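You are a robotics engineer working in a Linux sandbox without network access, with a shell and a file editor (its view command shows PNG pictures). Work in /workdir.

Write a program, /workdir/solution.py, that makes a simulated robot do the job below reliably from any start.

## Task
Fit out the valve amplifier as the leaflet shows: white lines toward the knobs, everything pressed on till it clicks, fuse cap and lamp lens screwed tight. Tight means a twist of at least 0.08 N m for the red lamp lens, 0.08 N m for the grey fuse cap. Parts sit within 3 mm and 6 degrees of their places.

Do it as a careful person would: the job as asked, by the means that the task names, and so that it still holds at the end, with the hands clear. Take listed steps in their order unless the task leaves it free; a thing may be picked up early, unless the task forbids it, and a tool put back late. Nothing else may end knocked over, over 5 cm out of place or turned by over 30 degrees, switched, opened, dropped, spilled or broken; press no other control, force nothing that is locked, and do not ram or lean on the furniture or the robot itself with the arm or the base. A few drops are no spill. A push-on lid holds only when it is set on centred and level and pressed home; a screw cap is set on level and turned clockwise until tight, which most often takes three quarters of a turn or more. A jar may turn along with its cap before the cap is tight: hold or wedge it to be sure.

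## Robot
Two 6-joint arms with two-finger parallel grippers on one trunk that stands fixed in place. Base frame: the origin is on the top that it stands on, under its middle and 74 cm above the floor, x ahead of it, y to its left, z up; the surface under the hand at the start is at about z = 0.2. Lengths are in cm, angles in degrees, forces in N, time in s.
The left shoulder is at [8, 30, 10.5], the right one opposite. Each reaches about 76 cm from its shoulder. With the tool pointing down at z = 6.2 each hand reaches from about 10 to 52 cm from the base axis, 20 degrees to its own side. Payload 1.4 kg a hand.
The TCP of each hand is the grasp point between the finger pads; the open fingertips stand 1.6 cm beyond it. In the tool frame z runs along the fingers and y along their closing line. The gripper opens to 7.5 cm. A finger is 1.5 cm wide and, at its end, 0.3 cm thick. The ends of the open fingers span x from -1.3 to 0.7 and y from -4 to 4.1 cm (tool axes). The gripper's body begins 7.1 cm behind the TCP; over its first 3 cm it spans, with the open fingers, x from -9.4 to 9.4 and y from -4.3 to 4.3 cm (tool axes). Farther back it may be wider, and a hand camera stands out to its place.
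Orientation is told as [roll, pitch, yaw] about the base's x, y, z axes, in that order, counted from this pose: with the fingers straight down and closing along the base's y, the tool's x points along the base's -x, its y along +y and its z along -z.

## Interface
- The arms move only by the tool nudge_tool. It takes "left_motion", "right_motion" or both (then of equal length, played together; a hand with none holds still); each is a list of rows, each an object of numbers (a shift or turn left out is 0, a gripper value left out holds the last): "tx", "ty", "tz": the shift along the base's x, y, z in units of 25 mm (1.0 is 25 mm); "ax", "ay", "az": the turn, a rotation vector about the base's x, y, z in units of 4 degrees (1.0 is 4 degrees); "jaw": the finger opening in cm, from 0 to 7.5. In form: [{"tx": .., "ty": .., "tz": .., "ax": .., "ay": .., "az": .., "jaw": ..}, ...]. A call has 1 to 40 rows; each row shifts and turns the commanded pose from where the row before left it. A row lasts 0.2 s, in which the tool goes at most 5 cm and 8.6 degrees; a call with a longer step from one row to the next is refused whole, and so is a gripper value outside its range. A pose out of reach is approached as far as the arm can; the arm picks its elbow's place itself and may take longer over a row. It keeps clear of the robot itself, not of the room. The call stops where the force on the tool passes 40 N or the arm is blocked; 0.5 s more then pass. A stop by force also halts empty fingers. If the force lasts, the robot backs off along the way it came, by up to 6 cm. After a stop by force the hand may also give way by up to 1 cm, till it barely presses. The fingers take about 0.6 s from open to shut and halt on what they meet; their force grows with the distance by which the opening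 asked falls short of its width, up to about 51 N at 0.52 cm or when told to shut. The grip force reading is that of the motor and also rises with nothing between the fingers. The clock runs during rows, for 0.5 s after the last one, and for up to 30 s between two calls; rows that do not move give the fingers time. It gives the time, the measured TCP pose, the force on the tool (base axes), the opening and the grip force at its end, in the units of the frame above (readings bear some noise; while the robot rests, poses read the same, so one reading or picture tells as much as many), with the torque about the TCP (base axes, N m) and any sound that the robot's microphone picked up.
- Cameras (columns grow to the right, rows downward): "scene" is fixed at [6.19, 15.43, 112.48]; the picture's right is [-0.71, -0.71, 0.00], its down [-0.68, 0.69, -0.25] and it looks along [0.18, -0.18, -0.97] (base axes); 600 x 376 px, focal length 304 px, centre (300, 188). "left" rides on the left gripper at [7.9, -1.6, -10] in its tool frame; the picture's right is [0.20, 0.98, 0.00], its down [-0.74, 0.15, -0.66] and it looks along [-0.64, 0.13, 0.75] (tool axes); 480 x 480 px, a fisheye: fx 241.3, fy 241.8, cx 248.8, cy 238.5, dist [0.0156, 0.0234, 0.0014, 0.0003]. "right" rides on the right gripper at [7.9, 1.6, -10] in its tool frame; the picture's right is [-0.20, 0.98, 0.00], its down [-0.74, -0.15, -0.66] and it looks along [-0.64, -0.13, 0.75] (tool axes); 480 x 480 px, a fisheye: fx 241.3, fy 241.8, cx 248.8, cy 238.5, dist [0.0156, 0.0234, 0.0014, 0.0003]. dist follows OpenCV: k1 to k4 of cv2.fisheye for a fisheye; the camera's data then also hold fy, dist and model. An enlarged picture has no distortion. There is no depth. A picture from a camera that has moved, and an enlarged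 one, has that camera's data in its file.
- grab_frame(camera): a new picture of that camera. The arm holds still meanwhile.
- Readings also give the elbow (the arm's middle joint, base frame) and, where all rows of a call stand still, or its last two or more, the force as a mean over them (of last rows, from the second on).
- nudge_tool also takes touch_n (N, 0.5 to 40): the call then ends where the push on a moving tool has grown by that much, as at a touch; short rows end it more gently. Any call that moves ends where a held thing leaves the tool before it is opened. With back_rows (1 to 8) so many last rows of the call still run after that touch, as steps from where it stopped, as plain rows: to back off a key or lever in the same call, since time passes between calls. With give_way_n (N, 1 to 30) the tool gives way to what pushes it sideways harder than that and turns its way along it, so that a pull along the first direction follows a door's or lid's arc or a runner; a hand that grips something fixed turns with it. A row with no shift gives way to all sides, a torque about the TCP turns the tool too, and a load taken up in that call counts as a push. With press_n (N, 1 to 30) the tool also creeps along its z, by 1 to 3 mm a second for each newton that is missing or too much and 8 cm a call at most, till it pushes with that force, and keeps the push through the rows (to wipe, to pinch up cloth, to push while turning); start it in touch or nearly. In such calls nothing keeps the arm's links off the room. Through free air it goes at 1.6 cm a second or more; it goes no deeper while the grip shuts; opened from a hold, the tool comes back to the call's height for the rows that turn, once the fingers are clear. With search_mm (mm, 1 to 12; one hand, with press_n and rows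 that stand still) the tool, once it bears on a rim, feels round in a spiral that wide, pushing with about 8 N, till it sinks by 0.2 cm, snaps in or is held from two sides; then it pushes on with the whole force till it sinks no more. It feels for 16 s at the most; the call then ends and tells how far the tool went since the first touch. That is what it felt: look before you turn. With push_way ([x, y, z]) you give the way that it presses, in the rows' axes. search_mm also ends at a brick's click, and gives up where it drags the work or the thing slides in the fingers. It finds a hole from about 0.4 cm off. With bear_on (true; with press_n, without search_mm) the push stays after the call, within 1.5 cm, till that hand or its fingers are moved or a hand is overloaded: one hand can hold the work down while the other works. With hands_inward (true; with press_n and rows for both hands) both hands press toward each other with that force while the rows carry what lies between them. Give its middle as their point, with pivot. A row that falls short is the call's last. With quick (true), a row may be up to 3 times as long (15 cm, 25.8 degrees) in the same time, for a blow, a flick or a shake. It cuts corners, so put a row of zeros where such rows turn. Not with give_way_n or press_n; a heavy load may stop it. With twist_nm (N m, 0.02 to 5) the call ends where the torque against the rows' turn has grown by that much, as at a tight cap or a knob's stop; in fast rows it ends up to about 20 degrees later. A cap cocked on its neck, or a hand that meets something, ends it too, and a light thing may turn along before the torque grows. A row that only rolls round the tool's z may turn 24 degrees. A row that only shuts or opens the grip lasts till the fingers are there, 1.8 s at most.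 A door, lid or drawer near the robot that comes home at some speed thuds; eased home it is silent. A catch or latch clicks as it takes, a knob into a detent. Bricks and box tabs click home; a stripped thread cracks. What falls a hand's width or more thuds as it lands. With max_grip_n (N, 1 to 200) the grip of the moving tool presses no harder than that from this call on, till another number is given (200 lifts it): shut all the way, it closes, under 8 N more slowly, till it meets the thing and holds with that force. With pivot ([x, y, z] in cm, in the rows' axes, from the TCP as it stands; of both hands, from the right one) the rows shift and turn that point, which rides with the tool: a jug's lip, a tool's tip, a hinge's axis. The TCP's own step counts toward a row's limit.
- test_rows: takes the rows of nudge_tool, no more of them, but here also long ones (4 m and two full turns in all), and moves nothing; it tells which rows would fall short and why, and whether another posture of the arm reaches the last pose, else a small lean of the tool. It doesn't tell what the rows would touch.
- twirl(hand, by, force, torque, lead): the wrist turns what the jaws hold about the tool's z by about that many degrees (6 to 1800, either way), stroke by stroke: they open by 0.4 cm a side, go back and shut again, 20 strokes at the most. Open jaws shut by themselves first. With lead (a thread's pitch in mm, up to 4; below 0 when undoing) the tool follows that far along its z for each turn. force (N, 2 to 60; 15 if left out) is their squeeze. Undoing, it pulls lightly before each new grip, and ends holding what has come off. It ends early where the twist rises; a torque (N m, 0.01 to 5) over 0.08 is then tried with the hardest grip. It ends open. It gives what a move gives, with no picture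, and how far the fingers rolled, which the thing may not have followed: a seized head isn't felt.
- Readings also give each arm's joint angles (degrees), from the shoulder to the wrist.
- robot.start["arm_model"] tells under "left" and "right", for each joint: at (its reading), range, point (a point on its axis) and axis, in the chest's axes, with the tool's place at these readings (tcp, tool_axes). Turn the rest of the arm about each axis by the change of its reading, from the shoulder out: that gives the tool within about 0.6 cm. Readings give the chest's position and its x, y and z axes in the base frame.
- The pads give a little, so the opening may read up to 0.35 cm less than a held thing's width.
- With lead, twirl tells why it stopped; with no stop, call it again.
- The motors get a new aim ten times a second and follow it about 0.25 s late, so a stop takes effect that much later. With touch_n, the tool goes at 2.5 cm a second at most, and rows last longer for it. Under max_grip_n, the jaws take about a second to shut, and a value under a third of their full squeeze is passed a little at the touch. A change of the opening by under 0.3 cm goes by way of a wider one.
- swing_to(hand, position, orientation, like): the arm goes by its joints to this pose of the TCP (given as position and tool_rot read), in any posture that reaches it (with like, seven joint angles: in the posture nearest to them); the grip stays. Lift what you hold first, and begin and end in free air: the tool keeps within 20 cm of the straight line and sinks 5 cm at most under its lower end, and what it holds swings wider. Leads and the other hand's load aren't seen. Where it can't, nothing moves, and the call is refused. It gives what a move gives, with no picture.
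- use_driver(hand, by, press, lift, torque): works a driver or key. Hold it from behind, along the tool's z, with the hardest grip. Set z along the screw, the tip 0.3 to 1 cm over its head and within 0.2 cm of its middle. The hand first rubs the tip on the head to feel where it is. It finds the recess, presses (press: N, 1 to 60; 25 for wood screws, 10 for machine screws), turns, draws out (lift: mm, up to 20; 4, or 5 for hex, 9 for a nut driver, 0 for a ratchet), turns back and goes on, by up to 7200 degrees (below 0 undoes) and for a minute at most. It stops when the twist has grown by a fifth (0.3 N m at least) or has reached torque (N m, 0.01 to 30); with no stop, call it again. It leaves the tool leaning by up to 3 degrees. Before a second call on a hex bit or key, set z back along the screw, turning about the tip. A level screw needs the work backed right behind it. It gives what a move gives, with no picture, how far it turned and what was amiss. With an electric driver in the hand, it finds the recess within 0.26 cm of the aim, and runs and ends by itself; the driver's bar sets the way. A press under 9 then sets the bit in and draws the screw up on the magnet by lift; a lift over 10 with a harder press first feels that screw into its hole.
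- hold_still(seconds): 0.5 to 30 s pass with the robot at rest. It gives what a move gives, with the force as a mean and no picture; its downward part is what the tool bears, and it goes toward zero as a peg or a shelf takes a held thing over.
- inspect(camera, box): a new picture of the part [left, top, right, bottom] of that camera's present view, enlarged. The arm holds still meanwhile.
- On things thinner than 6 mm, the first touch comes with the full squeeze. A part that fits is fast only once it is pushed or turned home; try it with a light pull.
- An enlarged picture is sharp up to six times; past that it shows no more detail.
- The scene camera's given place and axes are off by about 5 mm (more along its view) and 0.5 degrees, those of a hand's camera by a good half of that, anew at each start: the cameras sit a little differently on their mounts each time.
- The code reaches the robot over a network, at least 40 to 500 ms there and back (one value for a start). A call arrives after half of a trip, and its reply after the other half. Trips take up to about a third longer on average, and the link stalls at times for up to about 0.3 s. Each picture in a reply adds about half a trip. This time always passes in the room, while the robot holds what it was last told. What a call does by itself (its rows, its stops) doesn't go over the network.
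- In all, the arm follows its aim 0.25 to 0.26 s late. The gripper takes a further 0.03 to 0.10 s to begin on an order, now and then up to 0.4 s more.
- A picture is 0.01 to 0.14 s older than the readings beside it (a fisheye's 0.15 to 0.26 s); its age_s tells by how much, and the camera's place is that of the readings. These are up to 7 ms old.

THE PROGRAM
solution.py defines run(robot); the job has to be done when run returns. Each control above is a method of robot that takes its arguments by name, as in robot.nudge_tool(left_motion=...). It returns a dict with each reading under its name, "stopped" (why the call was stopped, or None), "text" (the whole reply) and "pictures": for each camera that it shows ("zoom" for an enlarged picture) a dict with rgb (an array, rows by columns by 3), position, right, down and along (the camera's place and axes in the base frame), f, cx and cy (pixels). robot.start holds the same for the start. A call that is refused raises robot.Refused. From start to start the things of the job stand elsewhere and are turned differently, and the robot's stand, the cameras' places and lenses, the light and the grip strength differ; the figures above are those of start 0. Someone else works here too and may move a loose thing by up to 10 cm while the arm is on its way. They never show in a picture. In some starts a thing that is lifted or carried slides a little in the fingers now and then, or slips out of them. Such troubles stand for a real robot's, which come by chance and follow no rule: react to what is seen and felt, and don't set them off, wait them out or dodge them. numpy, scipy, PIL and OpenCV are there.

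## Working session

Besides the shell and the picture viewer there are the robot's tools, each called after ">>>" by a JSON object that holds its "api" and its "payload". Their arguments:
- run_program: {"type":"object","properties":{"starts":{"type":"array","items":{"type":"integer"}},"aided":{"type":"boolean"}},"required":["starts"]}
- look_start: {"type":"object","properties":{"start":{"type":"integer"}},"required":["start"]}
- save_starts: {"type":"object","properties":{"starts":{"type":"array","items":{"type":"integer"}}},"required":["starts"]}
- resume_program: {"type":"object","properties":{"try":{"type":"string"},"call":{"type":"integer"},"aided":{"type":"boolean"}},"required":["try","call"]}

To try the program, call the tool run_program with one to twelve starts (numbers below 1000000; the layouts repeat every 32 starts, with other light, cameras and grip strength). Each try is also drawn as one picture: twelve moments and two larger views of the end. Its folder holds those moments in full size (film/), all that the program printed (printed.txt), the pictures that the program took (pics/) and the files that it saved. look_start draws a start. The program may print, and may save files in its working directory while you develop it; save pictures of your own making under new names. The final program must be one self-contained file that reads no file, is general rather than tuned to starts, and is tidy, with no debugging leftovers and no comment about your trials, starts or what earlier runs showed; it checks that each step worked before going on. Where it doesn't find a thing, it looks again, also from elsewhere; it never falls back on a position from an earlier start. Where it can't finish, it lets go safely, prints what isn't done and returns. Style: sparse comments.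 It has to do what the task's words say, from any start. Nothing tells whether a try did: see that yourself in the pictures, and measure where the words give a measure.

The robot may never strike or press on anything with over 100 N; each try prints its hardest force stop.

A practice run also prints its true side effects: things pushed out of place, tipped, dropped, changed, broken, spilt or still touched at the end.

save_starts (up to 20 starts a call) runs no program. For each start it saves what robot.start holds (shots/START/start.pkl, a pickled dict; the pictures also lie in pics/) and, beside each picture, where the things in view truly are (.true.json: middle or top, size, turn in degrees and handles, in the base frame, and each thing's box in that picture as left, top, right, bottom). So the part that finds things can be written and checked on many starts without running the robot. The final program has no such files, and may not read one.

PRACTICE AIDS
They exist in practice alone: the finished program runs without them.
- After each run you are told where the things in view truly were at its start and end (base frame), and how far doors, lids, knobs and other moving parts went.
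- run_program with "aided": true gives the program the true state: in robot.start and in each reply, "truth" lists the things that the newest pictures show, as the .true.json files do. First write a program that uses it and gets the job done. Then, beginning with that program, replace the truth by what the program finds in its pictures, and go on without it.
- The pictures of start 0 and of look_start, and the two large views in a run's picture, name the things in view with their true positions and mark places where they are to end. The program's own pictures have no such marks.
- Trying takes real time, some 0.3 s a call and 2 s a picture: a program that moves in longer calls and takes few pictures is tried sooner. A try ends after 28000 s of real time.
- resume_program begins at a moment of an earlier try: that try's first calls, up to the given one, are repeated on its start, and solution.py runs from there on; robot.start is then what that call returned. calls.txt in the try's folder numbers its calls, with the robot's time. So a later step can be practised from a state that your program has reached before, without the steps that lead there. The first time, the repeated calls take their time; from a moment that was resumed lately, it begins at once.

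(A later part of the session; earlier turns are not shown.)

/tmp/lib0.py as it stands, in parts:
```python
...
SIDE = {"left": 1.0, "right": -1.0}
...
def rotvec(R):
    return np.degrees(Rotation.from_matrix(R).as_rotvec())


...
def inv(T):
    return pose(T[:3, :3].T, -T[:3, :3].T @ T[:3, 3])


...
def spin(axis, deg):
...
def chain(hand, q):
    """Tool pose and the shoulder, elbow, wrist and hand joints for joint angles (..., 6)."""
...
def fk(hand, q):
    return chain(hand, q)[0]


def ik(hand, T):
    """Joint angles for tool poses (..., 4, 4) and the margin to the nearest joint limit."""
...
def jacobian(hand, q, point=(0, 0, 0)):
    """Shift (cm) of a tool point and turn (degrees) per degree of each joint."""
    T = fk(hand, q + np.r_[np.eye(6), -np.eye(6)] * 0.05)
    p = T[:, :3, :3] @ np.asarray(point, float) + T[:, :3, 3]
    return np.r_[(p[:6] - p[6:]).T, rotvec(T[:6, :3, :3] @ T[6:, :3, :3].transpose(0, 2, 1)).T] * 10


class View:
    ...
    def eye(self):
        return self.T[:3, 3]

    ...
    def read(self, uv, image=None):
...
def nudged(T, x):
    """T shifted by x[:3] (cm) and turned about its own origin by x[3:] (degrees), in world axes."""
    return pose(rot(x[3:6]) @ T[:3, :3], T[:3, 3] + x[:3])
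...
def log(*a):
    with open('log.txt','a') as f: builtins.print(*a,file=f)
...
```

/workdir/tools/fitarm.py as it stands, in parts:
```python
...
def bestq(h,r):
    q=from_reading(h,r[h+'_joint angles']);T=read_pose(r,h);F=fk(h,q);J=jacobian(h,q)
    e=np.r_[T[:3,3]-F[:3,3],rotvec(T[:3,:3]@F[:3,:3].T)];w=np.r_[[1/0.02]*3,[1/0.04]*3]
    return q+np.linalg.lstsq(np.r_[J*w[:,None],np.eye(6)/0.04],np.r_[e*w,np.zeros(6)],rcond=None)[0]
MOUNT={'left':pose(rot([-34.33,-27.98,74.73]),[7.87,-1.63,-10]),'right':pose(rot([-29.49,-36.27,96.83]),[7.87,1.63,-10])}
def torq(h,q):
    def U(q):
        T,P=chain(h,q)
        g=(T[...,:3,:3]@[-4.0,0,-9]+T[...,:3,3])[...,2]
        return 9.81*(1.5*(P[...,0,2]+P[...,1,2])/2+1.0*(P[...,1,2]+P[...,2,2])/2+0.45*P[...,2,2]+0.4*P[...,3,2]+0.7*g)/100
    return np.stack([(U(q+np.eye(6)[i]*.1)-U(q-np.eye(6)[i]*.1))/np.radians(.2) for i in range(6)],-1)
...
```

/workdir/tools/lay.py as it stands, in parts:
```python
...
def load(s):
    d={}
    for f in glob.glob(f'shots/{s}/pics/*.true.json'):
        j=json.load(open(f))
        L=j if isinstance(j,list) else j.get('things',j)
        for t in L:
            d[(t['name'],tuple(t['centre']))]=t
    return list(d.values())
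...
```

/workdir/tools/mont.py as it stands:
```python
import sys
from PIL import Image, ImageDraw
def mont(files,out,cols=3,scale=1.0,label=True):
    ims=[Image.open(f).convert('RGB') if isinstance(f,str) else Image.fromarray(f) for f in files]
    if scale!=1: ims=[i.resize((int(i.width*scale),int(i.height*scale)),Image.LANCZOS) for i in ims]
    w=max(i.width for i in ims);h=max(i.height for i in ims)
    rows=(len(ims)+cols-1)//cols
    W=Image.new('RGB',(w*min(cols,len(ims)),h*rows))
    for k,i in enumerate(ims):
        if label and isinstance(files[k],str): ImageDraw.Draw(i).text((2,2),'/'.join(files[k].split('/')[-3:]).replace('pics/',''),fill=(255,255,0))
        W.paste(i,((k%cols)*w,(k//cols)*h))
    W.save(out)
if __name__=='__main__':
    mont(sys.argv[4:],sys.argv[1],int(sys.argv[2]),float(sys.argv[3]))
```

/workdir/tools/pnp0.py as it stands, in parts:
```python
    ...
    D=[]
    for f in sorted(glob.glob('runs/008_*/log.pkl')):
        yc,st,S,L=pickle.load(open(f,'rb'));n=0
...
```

```bash
cd /workdir && cat > tools/fitarm2.py <<'EOF'
import sys,pickle; sys.path+=['/tmp','tools']
from lib0 import *
src=open('tools/fitarm.py').read().split('out={}')[0]; exec(src)
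S=[]
for f in sorted({d[0] for d in D}):
  for h in SIDE:
    E=[d for d in D if d[0]==f and d[2]==h and d[-1][1].sum()>=5]
    if len(E)<20: continue
    q=np.array([bestq(h,d[5]) for d in E]);tq=torq(h,q);C=np.array([d[6].T for d in E]);yc=E[0][1]
    M=np.array([38.,yc,7.8])
    def res(x,dq=0,W=np.zeros(6)):
        F=fk(h,q+x[:6]+dq)@nudged(MOUNT[h],x[6:12])
        A=F@np.linalg.inv(C)
        return np.c_[A[:,:3,:3]@M+A[:,:3,3]-M,rotvec(A[:,:3,:3])]/[.05,.05,.05,.15,.15,.15]
    r=least_squares(lambda x:res(x).ravel(),np.zeros(12),loss='soft_l1');x=r.x;e=res(x)
    ok=np.abs(e).max(1)<15
    J=np.stack([(res(x+np.eye(12)[i]*.01)-e)/.01 for i in range(12)],-1)
    F={}
    T,P=chain(h,q+x[:6])
    def twist(p,w,v=0): return np.c_[np.cross(np.radians(w),M-p)+v,w+0*p]/[.05,.05,.05,.15,.15,.15]
    A=spin(2,q[:,0]);frames={'base':(np.eye(3)+0*A,P[:,0]),'sh':(A,P[:,0]),'up':(A@spin(1,q[:,1]),P[:,1]),'fore':(A@spin(1,q[:,1]+q[:,2]),P[:,2]),'wr':(A@spin(1,q[:,1]+q[:,2]+q[:,3]),P[:,3]),'kn':(A@spin(1,q[:,1]+q[:,2]+q[:,3]-180)@spin(0,q[:,4]),P[:,3]),'wtcp':(np.eye(3)+0*A,T[:,:3,3])}
    for n,(R,p) in frames.items():
        for k in range(3):
            F[f'{n} t{k}']=[twist(p,0*p,R[:,:,k])];F[f'{n} r{k}']=[twist(p,R[:,:,k])]
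    fr=np.array([ (jacobian(h,qq)*np.r_[[0.573]*3,[1]*3][:,None]).T@np.r_[d[5][h+'_mean force'],d[5][h+'_moment']] for qq,d in zip(q,E)])
    for j in range(6):
        F[f'comp{j}']=[J[...,j]*tq[:,j,None]];F[f'gsign{j}']=[J[...,j]*np.tanh(tq[:,j,None]/.05)]
        F[f'fric{j}']=[J[...,j]*fr[:,j,None]];F[f'fsign{j}']=[J[...,j]*np.sign(fr[:,j,None])]
        F[f'lin{j}']=[J[...,j]*q[:,j,None]/57]
        for k in (1,2,3,4,6,9,10): F[f'sin{j}x{k}']=[J[...,j]*g(np.radians(k*q[:,j,None])) for g in (np.sin,np.cos)]
    S.append((f[9:17]+h[0],e[ok].ravel(),J[ok].reshape(-1,12),{k:np.stack([c[ok].ravel() for c in v],-1) for k,v in F.items()}))
def score(keys,show=False):
    o=[]
    for n,e,J,F in S:
        A=np.concatenate([J]+[F[k] for k in keys],1);x=np.linalg.lstsq(A,-e,rcond=1e-8)[0];r=A@x+e
        o.append(np.sqrt((r@r)/(len(e)-A.shape[1])))
        if show: print(n,round(o[-1],2),x)
    return np.exp(np.mean(np.log(o)))
sel=[];print(score(sel))
for it in range(12):
    sc=sorted((score(sel+[k]),k) for k in S[0][3] if k not in sel)
    sel.append(sc[0][1]);print([(round(a,3),b) for a,b in sc[:4]])
score(sel[:8],True)
EOF
python3 tools/fitarm2.py | sed 's/np.float64//g'
```

```text
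1.9114942960531116
[((1.567), 'base t0'), ((1.567), 'wtcp t0'), ((1.734), 'sin2x1'), ((1.736), 'sin2x2')]
[((1.357), 'base r1'), ((1.378), 'base r0'), ((1.444), 'wtcp r1'), ((1.475), 'fric4')]
[((1.241), 'fric4'), ((1.278), 'fsign4'), ((1.281), 'base t1'), ((1.281), 'wtcp t1')]
[((1.156), 'base t1'), ((1.156), 'wtcp t1'), ((1.165), 'sh t0'), ((1.177), 'comp1')]
[((1.092), 'base r0'), ((1.122), 'wtcp r0'), ((1.122), 'sin4x3'), ((1.123), 'sin4x2')]
[((1.072), 'comp2'), ((1.072), 'comp1'), ((1.074), 'up t2'), ((1.074), 'fric0')]
[((1.051), 'base t2'), ((1.051), 'sh t2'), ((1.051), 'wtcp t2'), ((1.053), 'fric0')]
[((1.032), 'sin1x1'), ((1.032), 'sin1x2'), ((1.032), 'lin1'), ((1.032), 'sin1x3')]
[((1.011), 'gsign4'), ((1.011), 'sin4x3'), ((1.013), 'sin4x4'), ((1.014), 'sin4x2')]
[((0.988), 'fric0'), ((0.991), 'fsign0'), ((0.992), 'sin5x1'), ((0.994), 'lin5')]
[((0.966), 'sin5x1'), ((0.968), 'lin5'), ((0.969), 'sin0x3'), ((0.969), 'gsign5')]
[((0.946), 'fric2'), ((0.95), 'sin0x3'), ((0.95), 'sin0x4'), ((0.95), 'sin0x2')]
start10/l 1.02 [-0.72 -1.56  1.38  0.06 -0.35 83.65  1.57 17.23 -1.09  0.27 -0.13 82.61  1.78 -0.67  0.67 -0.37  0.46 -0.12 -0.72  0.27 -0.09]
start10/r 1.05 [ -0.21  -0.68  -0.43   0.26   0.45 503.86 -10.14 109.03  -0.23  -0.07   0.03 504.15   0.38  -0.51   1.08   0.33  -0.51  -0.15  -0.24   0.14   0.07]
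start12/l 1.18 [  -0.38   -1.63   -0.61    0.5    -0.4  -115.4    -3.39  -25.32   -0.28    0.07   -0.19 -116.02    0.97   -0.56    1.21   -0.23    0.44   -0.28   -0.42    0.31    0.42]
start12/r 1.03 [   1.16   -0.82    0.56    0.17   -0.01 1117.95  -24.47  240.95   -0.51   -1.61   -2.39 1119.02    1.51   -0.38    0.74    0.01   -0.12   -0.22   -0.33    0.22   -0.63]
start17/r 0.92 [   0.08   -0.4    -0.74    0.03    0.29 -802.53   30.42 -167.25   -0.24   -0.47    0.06 -802.27    0.41   -0.45    0.9     0.06   -0.23   -0.23   -0.19    0.21    0.16]
start20/l 1.0 [  0.11  -0.5   -2.72   0.93  -0.55 454.69  15.83  97.02   0.04   1.21   1.18 454.32   0.15  -0.8    0.6    0.12   0.4   -0.3   -0.41   0.21   0.9 ]
start20/r 0.91 [  -0.14   -0.05   -0.69    0.21    0.47 -478.23   14.36 -100.61    0.07    0.17    0.15 -478.06   -0.1    -0.43    0.81   -0.23   -0.44   -0.     -0.04    0.04    0.52]
start21/l 1.03 [  -1.01   -0.53   -1.34    0.53   -0.16 1255.     24.    283.83    0.04   -1.61   -0.07 1254.05    0.94   -0.37    1.25    0.35    0.35   -0.27   -0.18    0.39   -0.18]
start21/r 0.85 [   0.12   -0.26   -0.93    0.54    0.25 -964.87   30.59 -207.56   -0.12   -1.45   -1.06 -964.51    0.38   -0.39    0.69   -0.02   -0.4    -0.14   -0.29    0.09    0.07]
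start28/l 1.47 [   0.28   -0.99   -1.8     1.05   -0.69 -262.45   -6.92  -56.82   -0.37    0.36    0.4  -262.7     0.77   -1.02    1.63   -0.56    0.17   -0.35   -0.7     0.26    0.45]
start28/r 1.0 [  0.68  -0.62   0.34  -0.11   0.39 730.3  -24.17 155.23  -0.3    0.07  -1.63 731.16   0.81  -0.77   0.44  -0.29  -0.51  -0.12  -0.15   0.32   0.14]
```

```bash
cd /workdir && cat > tools/fitarm3.py <<'EOF'
src=open('tools/fitarm2.py').read().split('def score')[0].replace("r=least_squares(lambda x:res(x).ravel(),np.zeros(12),loss='soft_l1')","r=least_squares(lambda x:np.r_[res(x).ravel(),x[6:]/.3],np.zeros(12),loss='soft_l1');X0.append(r.x)").replace("S=[]","S=[];X0=[]"); exec(src)
def solve(own,shared,show=False):
    R=[];B=[];dof=0;keep=[]
    for (n,e,J,F),x0 in zip(S,X0):
        sg=1 if n[-1]=='l' else -1
        A=np.concatenate([J]+[F[k] for k in own],1);P=np.zeros((6,A.shape[1]));P[:,6:12]=np.eye(6)/.3
        A=np.r_[A,P];e=np.r_[e,x0[6:]/.3]
        G=np.concatenate([np.zeros((len(J),1))]+[F[k.lstrip('-')]*(sg if k[0]=='-' else 1) for k in shared],1);G=np.r_[G,np.zeros((6,G.shape[1]))]
        Q=np.linalg.pinv(A);R.append(e-A@(Q@e));B.append(G-A@(Q@G));dof+=len(e)-A.shape[1];keep.append((Q,e,G,A))
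    R=np.concatenate(R);B=np.concatenate(B);y=np.linalg.lstsq(B,-R,rcond=1e-6)[0];r=R+B@y
    if show:
        print(shared,y[1:].round(3).tolist())
        for (Q,e,G,A),x0,s in zip(keep,X0,S):
            x=-Q@(e+G@y);rr=(A@x+e+G@y)[:-6].reshape(-1,6);x[:12]+=x0;print(s[0],x,(rr.std(0)*[.05,.05,.05,.15,.15,.15]).round(3).tolist())
    return float(np.sqrt(r@r/dof))
keys=list(S[0][3]);own=['base t0','base t1','base t2'];sh=[]
print(solve(own,sh,True))
for it in range(9):
    a=sorted((round(solve(own,sh+[p+k]),3),p+k) for k in keys for p in ('','-') if p+k not in sh)
    b=sorted((round(solve(own+[k],sh),3),k) for k in keys if k not in own)
    print(a[:4],b[:3])
    if b[0][0]<a[0][0]-0.03: own.append(b[0][1])
    else: sh.append(a[0][1])
solve(own,sh,True);print(own)
EOF
python3 tools/fitarm3.py
```

```text
[] []
start10/l [-0.34 -0.06 -0.11  2.5   1.97 -3.13 -0.31  0.15  0.15 -0.14 -0.36 -0.02  1.44 -0.49 -0.53] [0.068, 0.085, 0.085, 0.153, 0.092, 0.19]
start10/r [-0.38  0.27 -0.27 -0.67 -0.15  4.77  0.16 -0.03 -0.37  0.01 -0.09  0.01  0.07  0.48 -0.19] [0.091, 0.089, 0.066, 0.152, 0.119, 0.214]
start12/l [-0.52  0.08 -0.11  0.45  2.04 -1.47  0.2  -0.18 -0.7  -0.   -0.01  0.03  0.74 -0.34 -0.42] [0.107, 0.102, 0.076, 0.137, 0.169, 0.221]
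start12/r [ 0.23 -0.17  0.64  1.43 -1.12 -0.68  0.13 -0.23 -0.17  0.07  0.03  0.05  1.29  0.01 -0.01] [0.074, 0.074, 0.06, 0.176, 0.153, 0.148]
start17/r [ 0.41 -0.07 -0.22 -0.39 -2.   -1.52 -0.27  0.29  0.09  0.03 -0.09 -0.07  0.26  0.17 -0.13] [0.057, 0.09, 0.057, 0.176, 0.135, 0.162]
start20/l [ 0.16  0.39 -0.71 -1.01 -0.    0.19 -0.04 -0.22 -0.59  0.32 -0.27  0.05 -0.14 -0.05 -0.36] [0.069, 0.075, 0.089, 0.187, 0.092, 0.202]
start20/r [-0.2   0.33 -0.45 -1.39  0.6  -0.15 -0.22 -0.12 -0.22 -0.02  0.1   0.02 -0.23 -0.04 -0.21] [0.065, 0.071, 0.063, 0.168, 0.113, 0.172]
start21/l [ 0.58  1.03 -0.43  0.38 -1.8   1.5   0.64  0.   -0.4  -0.19  0.15 -0.02  0.54  0.46  0.12] [0.105, 0.074, 0.078, 0.167, 0.136, 0.157]
start21/r [ 0.21  0.15 -0.32 -0.53 -1.34 -1.32  0.05  0.22 -0.09  0.12 -0.19 -0.05  0.21  0.16 -0.2 ] [0.06, 0.083, 0.048, 0.147, 0.135, 0.178]
start28/l [ 0.08  0.11 -0.43  0.48  1.28 -5.41  0.09 -0.24 -0.53 -0.11  0.12  0.05  0.52 -0.71 -0.65] [0.098, 0.098, 0.113, 0.179, 0.384, 0.211]
start28/r [-0.48  0.21  0.62 -0.52  0.92 -2.16 -0.11  0.1  -0.17 -0.11  0.06 -0.02  0.55 -0.12  0.21] [0.067, 0.104, 0.102, 0.226, 0.164, 0.172]
1.5300193637729493
[(1.314, 'base r1'), (1.345, '-base r0'), (1.396, 'wtcp r1'), (1.436, 'fric4')] [(1.301, 'base r1'), (1.333, 'base r0'), (1.392, 'wtcp r1')]
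[(1.193, 'fric4'), (1.233, 'fsign4'), (1.248, '-base r0'), (1.273, 'comp4')] [(1.181, 'fric4'), (1.224, 'fsign4'), (1.24, 'base r0')]
[(1.135, '-base r0'), (1.163, 'comp1'), (1.165, 'sin4x2'), (1.166, 'gsign4')] [(1.125, 'base r0'), (1.161, 'comp1'), (1.166, 'gsign4')]
[(1.109, 'comp1'), (1.111, 'comp2'), (1.115, 'sin1x1'), (1.115, 'sin1x2')] [(1.108, 'comp1'), (1.109, 'comp2'), (1.113, 'sin3x1')]
[(1.09, 'fric2'), (1.091, 'comp2'), (1.093, 'fsign1'), (1.094, 'fsign2')] [(1.089, 'comp2'), (1.09, 'fric2'), (1.093, 'fric0')]
[(1.073, 'fric0'), (1.076, 'comp2'), (1.077, 'gsign4'), (1.078, 'fsign0')] [(1.071, 'fric0'), (1.073, 'fsign0'), (1.075, 'base r1')]
[(1.058, 'gsign4'), (1.059, 'sin4x3'), (1.059, 'sin4x4'), (1.06, 'comp2')] [(1.057, 'gsign4'), (1.058, 'base r1'), (1.058, 'comp2')]
[(1.032, 'lin3'), (1.032, 'sin3x1'), (1.032, 'sin3x2'), (1.033, 'sin3x3')] [(1.032, 'lin3'), (1.032, 'sin3x1'), (1.032, 'sin3x2')]
[(1.016, 'sin5x1'), (1.017, 'comp5'), (1.017, 'gsign5'), (1.017, 'lin5')] [(1.015, 'base r1'), (1.015, 'comp5'), (1.015, 'gsign5')]
['base r1', 'fric4', '-base r0', 'comp1', 'fric2', 'fric0', 'gsign4', 'lin3', 'sin5x1'] [-0.759, 0.778, 0.232, -0.036, -0.022, 0.092, -0.101, -0.299, -0.095, 0.009]
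start10/l [-0.39 -0.11 -0.44  3.41  1.55 -2.75 -0.31  0.18  0.21 -0.1  -0.28 -0.03  1.72 -0.41 -0.69] [0.056, 0.055, 0.04, 0.133, 0.121, 0.118]
start10/r [-0.17  0.04 -0.   -0.2   0.14  4.26  0.17 -0.12 -0.34 -0.06 -0.15  0.03  0.41  0.39 -0.22] [0.069, 0.062, 0.035, 0.089, 0.081, 0.155]
start12/l [-0.59 -0.17  0.12  0.99  1.6  -1.15  0.22 -0.1  -0.48  0.07 -0.07  0.02  1.   -0.23 -0.32] [0.064, 0.066, 0.041, 0.095, 0.12, 0.131]
start12/r [ 0.41 -0.16  0.29  2.32 -0.88 -1.08  0.13 -0.33 -0.11 -0.06  0.02  0.07  1.54 -0.1  -0.21] [0.053, 0.062, 0.053, 0.112, 0.117, 0.146]
start17/r [ 0.59  0.   -0.21  0.18 -1.67 -1.88 -0.24  0.24  0.08  0.03 -0.09 -0.06  0.53  0.03 -0.25] [0.035, 0.048, 0.035, 0.117, 0.117, 0.109]
start20/l [ 0.06  0.13 -0.3  -0.67 -0.37  0.58 -0.05 -0.15 -0.4   0.34 -0.2   0.03  0.11  0.09 -0.21] [0.065, 0.054, 0.033, 0.132, 0.105, 0.149]
start20/r [-0.2   0.35 -0.3  -0.99  1.06 -0.45 -0.22 -0.15 -0.06 -0.02  0.12  0.03 -0.06 -0.2  -0.11] [0.045, 0.041, 0.036, 0.129, 0.107, 0.121]
start21/l [ 0.41  0.63 -0.41  1.16 -2.2   1.98  0.62  0.06 -0.22 -0.18  0.18 -0.03  0.88  0.54  0.07] [0.07, 0.067, 0.037, 0.104, 0.123, 0.144]
start21/r [ 0.34  0.19 -0.45  0.28 -1.03 -1.67  0.04  0.16  0.05  0.06 -0.19 -0.03  0.45  0.02 -0.27] [0.041, 0.043, 0.031, 0.111, 0.118, 0.118]
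start28/l [ 0.04 -0.19 -0.29  1.08  0.87 -5.04  0.12 -0.2  -0.32 -0.09  0.13  0.04  0.79 -0.6  -0.59] [0.066, 0.068, 0.053, 0.122, 0.366, 0.138]
start28/r [-0.35  0.49  0.01  0.45  1.18 -2.45 -0.1   0.03 -0.08 -0.18  0.08 -0.01  0.69 -0.27  0.01] [0.049, 0.061, 0.047, 0.134, 0.125, 0.129]
['base t0', 'base t1', 'base t2']
```

```bash
cd /workdir && cat > /tmp/kp.py <<'EOF'
import sys,pickle; sys.path+=['/tmp','tools']
from lib0 import *
src=open('tools/fitarm.py').read().split('out={}')[0]; exec(src)
for f in sorted({d[0] for d in D}):
  for h in SIDE:
    E=[d for d in D if d[0]==f and d[2]==h and not isinstance(d[3],dict)]
    if len(E)<12: continue
    q=np.array([bestq(h,d[5]) for d in E]);qc=np.array([ik(h,d[3])[0] for d in E])
    fr=np.array([ (jacobian(h,qq)*np.r_[[0.573]*3,[1]*3][:,None]).T@np.r_[d[5][h+'_mean force'],d[5][h+'_moment']] for qq,d in zip(q,E)])
    e=qc-q
    k=-(fr*e).sum(0)/(e*e).sum(0)
    print(f[9:17],h[0],k*57.3,(fr+k*e).std(0),np.median(abs(e),0),np.abs(e).max(0))
print(np.c_[e,fr])
st=pickle.load(open('shots/0/start.pkl','rb'));print(st['arm_model']['left'])
EOF
python3 /tmp/kp.py
```

```text
start10/ l [ 44.64 -28.69  69.33 -21.04   0.52   6.2 ] [0.32 0.44 0.42 0.83 0.09 0.14] [0.32 0.87 1.2  1.3  1.14 0.67] [0.6  1.41 1.47 1.6  1.45 0.88]
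start10/ r [ 17.27 -23.37  72.89 -21.89   2.15   2.39] [0.37 0.44 0.36 0.78 0.1  0.11] [0.32 0.94 0.95 1.19 1.09 0.71] [0.51 1.48 1.35 1.71 1.23 1.01]
start12/ l [ 29.21 -23.13  78.16 -34.77   2.32   5.06] [0.22 0.36 0.37 0.59 0.13 0.14] [0.37 0.97 0.94 1.04 1.18 0.87] [0.56 1.41 1.4  1.46 1.35 1.19]
start12/ r [ 12.67 -24.35  71.43 -12.86   1.9    2.32] [0.35 0.29 0.35 0.78 0.1  0.14] [0.25 0.86 0.95 1.43 1.06 0.74] [0.61 1.5  1.4  1.72 1.33 1.04]
start17/ r [ 31.9  -27.55  66.   -19.06   2.07   5.08] [0.3  0.28 0.3  0.78 0.11 0.13] [0.22 0.9  1.08 1.13 1.04 0.73] [0.5  1.38 1.54 1.52 1.24 1.09]
start20/ l [  9.43 -29.58  66.74 -12.81  -1.06   8.96] [0.25 0.4  0.32 0.86 0.08 0.12] [0.21 0.82 1.11 1.18 0.97 0.79] [0.61 1.4  1.71 1.4  1.19 1.06]
start20/ r [ 27.67 -19.59  63.1  -20.89  -0.85   0.88] [0.23 0.54 0.44 0.67 0.08 0.11] [0.33 0.8  1.08 1.37 1.12 0.69] [0.51 1.36 1.43 1.82 1.48 0.9 ]
start21/ l [ 38.66 -28.92  67.15 -21.92   1.88   2.95] [0.4  0.47 0.48 0.8  0.08 0.12] [0.2  0.92 1.02 1.28 1.13 0.78] [0.55 1.4  1.96 1.96 1.4  1.13]
start21/ r [ 21.41 -26.06  67.57 -22.44   2.52   5.69] [0.2  0.43 0.31 0.57 0.1  0.11] [0.16 0.75 0.96 1.21 0.86 0.67] [0.46 1.08 1.52 1.5  1.1  0.89]
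start28/ l [ 31.89 -27.24  76.19 -24.38   2.99   3.95] [0.25 0.37 0.37 0.84 0.09 0.14] [0.22 0.9  0.97 1.43 0.91 0.81] [0.52 1.63 1.61 1.73 1.16 1.  ]
start28/ r [ 32.27 -27.15  71.97  -2.32   0.87   6.88] [0.3  0.37 0.33 0.93 0.11 0.12] [0.18 0.86 1.03 1.21 0.83 0.7 ] [0.47 1.41 1.59 1.73 1.2  0.98]
[[-0.01  0.59 -1.09  1.03 -0.92 -0.52 -0.64  0.66  1.51  0.87  0.08  0.15]
 [-0.08 -0.79  1.01  1.12  0.78  0.74 -0.07 -0.37 -0.99 -0.66  0.14 -0.12]
 [-0.12  0.77 -1.05  1.1  -0.55  0.84  0.01  0.53  1.46  0.88  0.08 -0.09]
 [ 0.47  1.17 -1.59  0.   -0.99 -0.98 -0.34  0.85  1.94  1.39 -0.1   0.25]
 [-0.2  -0.95  0.95 -1.4   1.2   0.84 -0.46 -0.21 -1.03 -0.64 -0.14 -0.1 ]
 [ 0.02 -0.66 -1.32  1.09 -0.74 -0.37 -0.34  0.74  1.11  0.4  -0.02  0.07]
 [-0.28 -0.55  1.01  1.37  0.6   0.69  0.48 -0.43 -1.13 -0.76  0.26  0.1 ]
 [-0.18  0.14 -1.01 -0.41  1.03 -0.52  0.1   0.55  1.2   0.69 -0.02 -0.09]
 [ 0.15 -1.02  0.84 -1.15  0.72 -0.63 -0.52 -0.5  -1.57 -0.97 -0.13 -0.02]
 [ 0.47  1.09 -1.36  1.3  -0.85  0.62 -0.12  1.13  2.02  1.35 -0.02 -0.28]
 [ 0.06 -1.41  1.   -1.42 -0.99 -0.55  0.49 -0.26 -1.38 -0.9   0.19  0.13]
 [ 0.28  1.12 -1.29  1.07 -0.81 -0.63 -0.98  0.67  1.7   1.11  0.07 -0.03]
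 [-0.11 -0.98  0.9   1.45  0.77 -0.73 -0.09 -0.45 -1.39 -1.09  0.   -0.16]
 [-0.19 -0.45  1.33 -1.73  0.85 -0.68  0.04 -0.54 -1.13 -0.57  0.11 -0.07]
 [ 0.44  1.1  -1.37  1.27 -0.94  0.81 -0.44  0.73  1.79  1.16  0.01 -0.29]
 [-0.47 -0.58  1.01  1.29  0.84 -0.89  0.19 -0.4  -1.14 -0.75  0.23 -0.09]
 [ 0.39  0.67 -1.27 -0.52 -0.95  0.7  -0.3   0.58  1.62  1.06  0.08 -0.2 ]
 [-0.38  0.86 -1.19  1.07 -0.8  -0.79 -0.26  0.65  1.63  1.01  0.23 -0.02]
 [-0.31  0.91 -1.15 -1.46  0.93  0.69  0.06  0.8   1.73  1.38  0.09 -0.3 ]
 [ 0.02 -0.74  0.95 -1.37 -0.81 -0.85  0.28 -0.35 -0.95 -0.5   0.01  0.15]
 [-0.01 -1.12 -0.43  1.39  0.65 -0.9  -0.01  0.19 -0.2  -0.41 -0.08  0.03]
 [ 0.1   0.86 -0.86 -1.3  -0.81  0.66  0.    0.82  1.89  1.37  0.08 -0.28]
 [-0.13 -0.99  1.16  1.14  0.7  -0.71  0.09 -0.65 -1.49 -1.07  0.01  0.19]
 [-0.27 -0.86 -0.97 -1.03 -0.87 -0.67  0.13  0.84  1.12  0.56  0.02  0.02]]
{'at': [0.56, 24.83, 0.0, 76.19, 78.89, 89.06, 0.92], 'range': [[-148.0, 173.0], [-88.0, 118.0], [0.0, 0.0], [2.0, 175.0], [-88.0, 88.0], [2.0, 178.0], [-118.0, 118.0]], 'point': [[6.0, 30.0, -4.09], [8.0, 29.98, 0.0], [8.0, 29.98, 0.0], [19.08, 29.87, 23.96], [44.28, 29.62, 25.17], [48.24, 29.59, 17.78], [44.29, 29.57, 14.24]], 'axis': [[0.0, 0.0, -1.0], [0.0098, 1.0, 0.0], [0.0, 0.0, 0.0], [0.0098, 1.0, 0.0], [0.0098, 1.0, 0.0], [1.0, -0.0098, 0.0015], [-0.0013, 0.0164, 0.9999]], 'slides': [False, False, False, False, False, False, False], 'tcp': [39.91, 29.33, 1.14], 'tool_axes': [[-1.0, -0.0062, -0.0012], [-0.0062, 0.9998, -0.0164], [0.0013, -0.0164, -0.9999]]}
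```

```bash
cd /workdir && cat > tools/fitarm4.py <<'EOF'
import pickle,glob,sys; sys.path+=['/tmp','tools']
from lib0 import *
CMD={}
for f in glob.glob('runs/008_*/log.pkl'):
    for h,T,r,r2,g in pickle.load(open(f,'rb'))[3]:
        if isinstance(T,dict): c=nudged(c,np.array(list(T.values()))*[2.5,2.5,2.5,4,4,4])
        else: c=T
        CMD[f,r2['clock']]=ik(h,c)[0]
s3=open('tools/fitarm3.py').read().split('keys=list')[0].replace('; exec(src)','''.replace("        F[f'lin{j}']","        lag=np.clip(np.array([CMD[f,d[5]['clock']] for d in E])-q,-2,2);F[f'lag{j}']=[J[...,j]*lag[:,j,None]];F[f'lsg{j}']=[J[...,j]*np.sign(lag[:,j,None])]\\n        F[f'lin{j}']"); exec(src)''')
exec(s3)
keys=[k for k in S[0][3] if k[:2] not in('fr','fs')];own=['base t0','base t1','base t2'];sh=[]
for it in range(10):
    a=sorted((round(solve(own,sh+[p+k]),3),p+k) for k in keys for p in ('','-') if p+k not in sh)
    b=sorted((round(solve(own+[k],sh),3),k) for k in keys if k not in own)
    print(a[:4],b[:3])
    if b[0][0]<a[0][0]-0.03: own.append(b[0][1])
    else: sh.append(a[0][1])
solve(own,sh,True);print(own)
print(solve(own,['base r1','-base r0']+[f'{k}{j}' for k in ('lag','comp','gsign') for j in range(6)],True))
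EOF
python3 tools/fitarm4.py
```

```text
[(1.314, 'base r1'), (1.345, '-base r0'), (1.351, 'lag0'), (1.362, 'lsg0')] [(1.301, 'base r1'), (1.333, 'base r0'), (1.347, 'lag0')]
[(1.108, 'lag0'), (1.125, 'lsg0'), (1.248, '-base r0'), (1.273, 'comp4')] [(1.101, 'lag0'), (1.119, 'lsg0'), (1.24, 'base r0')]
[(0.981, 'lag4'), (1.001, 'lsg4'), (1.032, '-base r0'), (1.043, 'sin4x2')] [(0.981, 'lag4'), (1.0, 'lsg4'), (1.022, 'base r0')]
[(0.924, '-base r0'), (0.942, 'comp1'), (0.942, 'lag3'), (0.942, 'lsg3')] [(0.913, 'base r0'), (0.938, 'comp1'), (0.942, 'lag3')]
[(0.882, 'lag3'), (0.882, 'lsg3'), (0.89, 'lag1'), (0.89, 'lag5')] [(0.882, 'lag3'), (0.883, 'lsg3'), (0.888, 'comp1')]
[(0.844, 'lag5'), (0.845, 'lsg5'), (0.853, 'comp1'), (0.858, 'lsg0')] [(0.845, 'lag5'), (0.846, 'lsg5'), (0.85, 'comp1')]
[(0.813, 'comp1'), (0.818, 'sin1x1'), (0.819, 'sin1x2'), (0.82, 'lin1')] [(0.811, 'comp1'), (0.815, 'sin1x1'), (0.815, 'sin1x2')]
[(0.782, 'lag1'), (0.787, 'lsg1'), (0.789, 'lsg0'), (0.792, 'gsign4')] [(0.782, 'lag1'), (0.786, 'lsg1'), (0.787, 'lsg0')]
[(0.758, 'lsg0'), (0.763, 'gsign4'), (0.764, 'sin4x3'), (0.765, 'sin4x4')] [(0.754, 'base r1'), (0.755, 'lsg0'), (0.761, 'sin4x4')]
[(0.739, 'gsign4'), (0.739, 'sin4x3'), (0.741, 'sin4x2'), (0.741, 'sin4x4')] [(0.728, 'base r1'), (0.737, 'sin4x3'), (0.737, 'sin4x4')]
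['base r1', 'lag0', 'lag4', '-base r0', 'lag3', 'lag5', 'comp1', 'lag1', 'lsg0', 'gsign4'] [-0.76, -0.277, -0.106, 0.243, -0.031, -0.119, -0.035, -0.037, -0.056, -0.062]
start10/l [-0.44 -0.1  -0.38  3.04  1.59 -2.74 -0.3   0.19  0.14 -0.08 -0.33 -0.03  1.76 -0.41 -0.71] [0.044, 0.034, 0.031, 0.081, 0.094, 0.074]
start10/r [-0.14 -0.03  0.54 -0.98  0.16  4.22  0.16 -0.13 -0.34 -0.05 -0.16  0.03  0.4   0.35 -0.04] [0.032, 0.023, 0.026, 0.071, 0.074, 0.069]
start12/l [-0.54 -0.15  0.46  0.31  1.58 -1.14  0.21 -0.11 -0.53  0.03 -0.13  0.02  0.97 -0.21 -0.21] [0.034, 0.036, 0.027, 0.072, 0.094, 0.063]
start12/r [ 0.38 -0.14  0.23  2.02 -0.82 -1.06  0.14 -0.32 -0.23 -0.03 -0.01  0.07  1.59 -0.07 -0.33] [0.026, 0.033, 0.044, 0.088, 0.097, 0.074]
start17/r [ 0.54  0.04 -0.19 -0.21 -1.66 -1.88 -0.26  0.23 -0.02  0.04 -0.13 -0.06  0.53  0.05 -0.32] [0.03, 0.037, 0.032, 0.091, 0.105, 0.073]
start20/l [ 0.15  0.02 -0.08 -1.1  -0.41  0.56 -0.04 -0.15 -0.47  0.35 -0.24  0.03  0.16  0.03 -0.22] [0.034, 0.034, 0.03, 0.091, 0.094, 0.097]
start20/r [-0.21  0.36 -0.04 -1.58  1.1  -0.47 -0.22 -0.14 -0.15 -0.    0.09  0.02 -0.04 -0.22 -0.07] [0.039, 0.03, 0.034, 0.086, 0.107, 0.077]
start21/l [ 0.4   0.62 -0.14  0.6  -2.24  1.97  0.63  0.07 -0.36 -0.18  0.12 -0.03  0.94  0.51  0.06] [0.034, 0.043, 0.035, 0.075, 0.093, 0.062]
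start21/r [ 0.3   0.19 -0.29 -0.24 -1.03 -1.67  0.04  0.16 -0.01  0.06 -0.18 -0.03  0.45  0.03 -0.24] [0.029, 0.04, 0.029, 0.071, 0.109, 0.071]
start28/l [ 0.07 -0.24 -0.07  0.6   0.82 -5.04  0.11 -0.2  -0.42 -0.12  0.11  0.04  0.83 -0.64 -0.61] [0.047, 0.04, 0.048, 0.095, 0.366, 0.112]
start28/r [-0.36  0.49  0.17 -0.07  1.2  -2.46 -0.1   0.02 -0.16 -0.15  0.06 -0.01  0.71 -0.25  0.01] [0.028, 0.04, 0.04, 0.09, 0.096, 0.067]
['base t0', 'base t1', 'base t2']
['base r1', '-base r0', 'lag0', 'lag1', 'lag2', 'lag3', 'lag4', 'lag5', 'comp0', 'comp1', 'comp2', 'comp3', 'comp4', 'comp5', 'gsign0', 'gsign1', 'gsign2', 'gsign3', 'gsign4', 'gsign5'] [-0.921, 0.11, -0.413, -0.053, -0.026, -0.037, -0.102, -0.104, 0.0, -0.04, -0.064, -0.239, -0.429, 9.768, -0.0, -0.116, 0.0, 25.828, -0.057, -0.67]
start10/l [-0.39 -0.12 -0.65 28.69  1.56 -2.77 -0.29  0.18  0.29 -0.09 -0.32 -0.03  1.71 -0.41 -0.59] [0.04, 0.033, 0.023, 0.081, 0.084, 0.07]
start10/r [-0.13  0.    0.05 24.84  0.15  4.21  0.17 -0.12 -0.21 -0.06 -0.16  0.03  0.39  0.32  0.  ] [0.03, 0.028, 0.021, 0.045, 0.063, 0.069]
start12/l [-0.54 -0.11  0.07 26.06  1.56 -1.14  0.22 -0.1  -0.39  0.06 -0.13  0.02  0.95 -0.18 -0.12] [0.035, 0.038, 0.024, 0.06, 0.081, 0.061]
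start12/r [ 0.39 -0.12 -0.1  27.72 -0.83 -1.09  0.15 -0.32 -0.09 -0.03 -0.01  0.07  1.56 -0.1  -0.21] [0.03, 0.036, 0.046, 0.079, 0.081, 0.089]
start17/r [ 0.53  0.06 -0.45 25.43 -1.65 -1.84 -0.25  0.24  0.12  0.05 -0.12 -0.06  0.49  0.03 -0.17] [0.034, 0.038, 0.031, 0.082, 0.074, 0.071]
start20/l [ 0.11  0.05 -0.44 24.61 -0.41  0.59 -0.04 -0.15 -0.34  0.34 -0.24  0.03  0.14  0.08 -0.13] [0.035, 0.038, 0.026, 0.088, 0.075, 0.094]
start20/r [-0.2   0.33 -0.4  24.23  1.07 -0.48 -0.21 -0.15 -0.03 -0.02  0.08  0.03 -0.04 -0.2  -0.01] [0.037, 0.03, 0.029, 0.074, 0.105, 0.061]
start21/l [ 0.41  0.6  -0.5  26.35 -2.25  1.98  0.63  0.07 -0.23 -0.18  0.12 -0.03  0.92  0.52  0.14] [0.039, 0.041, 0.026, 0.075, 0.086, 0.064]
start21/r [ 0.33  0.2  -0.58 25.44 -1.07 -1.67  0.05  0.16  0.13  0.05 -0.17 -0.03  0.41  0.01 -0.12] [0.03, 0.037, 0.026, 0.062, 0.086, 0.073]
start28/l [ 0.06 -0.18 -0.46 26.29  0.82 -5.03  0.12 -0.2  -0.24 -0.1   0.11  0.04  0.76 -0.57 -0.48] [0.048, 0.043, 0.04, 0.09, 0.368, 0.1]
start28/r [-0.37  0.48 -0.18 25.71  1.19 -2.43 -0.09  0.03 -0.04 -0.15  0.05 -0.01  0.7  -0.24  0.08] [0.027, 0.045, 0.036, 0.076, 0.096, 0.071]
0.7137162965021704
```

```bash
cd /workdir && python3 - <<'EOF'
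import sys,pickle; sys.path+=['/tmp','tools']
from lib0 import *
from mont import mont
yc,M,L=pickle.load(open('runs/010_start20/log.pkl','rb'))
print([(t['name'],h) for t,h,r,z,g in L])
mont([z['rgb'] for t,h,r,z,g in L][:36],'/tmp/m.png',6,0.62)
EOF
```

```text
[('white cartridge fuse', 'left'), ('white cartridge fuse', 'left'), ('blue can capacitor', 'left'), ('blue can capacitor', 'left'), ('blue can capacitor', 'left'), ('small red valve', 'left'), ('small red valve', 'left'), ('small red valve', 'left'), ('big brown valve', 'left'), ('big brown valve', 'left'), ('tall black valve', 'left'), ('tall black valve', 'left'), ('fix knob', 'left'), ('fix knob', 'left'), ('fix knob', 'left'), ('fix knob', 'left'), ('fix valve', 'left'), ('fix valve', 'left'), ('screening can', 'right'), ('screening can', 'right'), ('screening can', 'right'), ('screening can', 'right'), ('grey fuse cap', 'right'), ('big cream knob', 'right'), ('big cream knob', 'right'), ('small black knob', 'right'), ('small black knob', 'right'), ('fix lens', 'right'), ('fix lens', 'right'), ('fix fuse', 'right'), ('fix fuse', 'right')]
```

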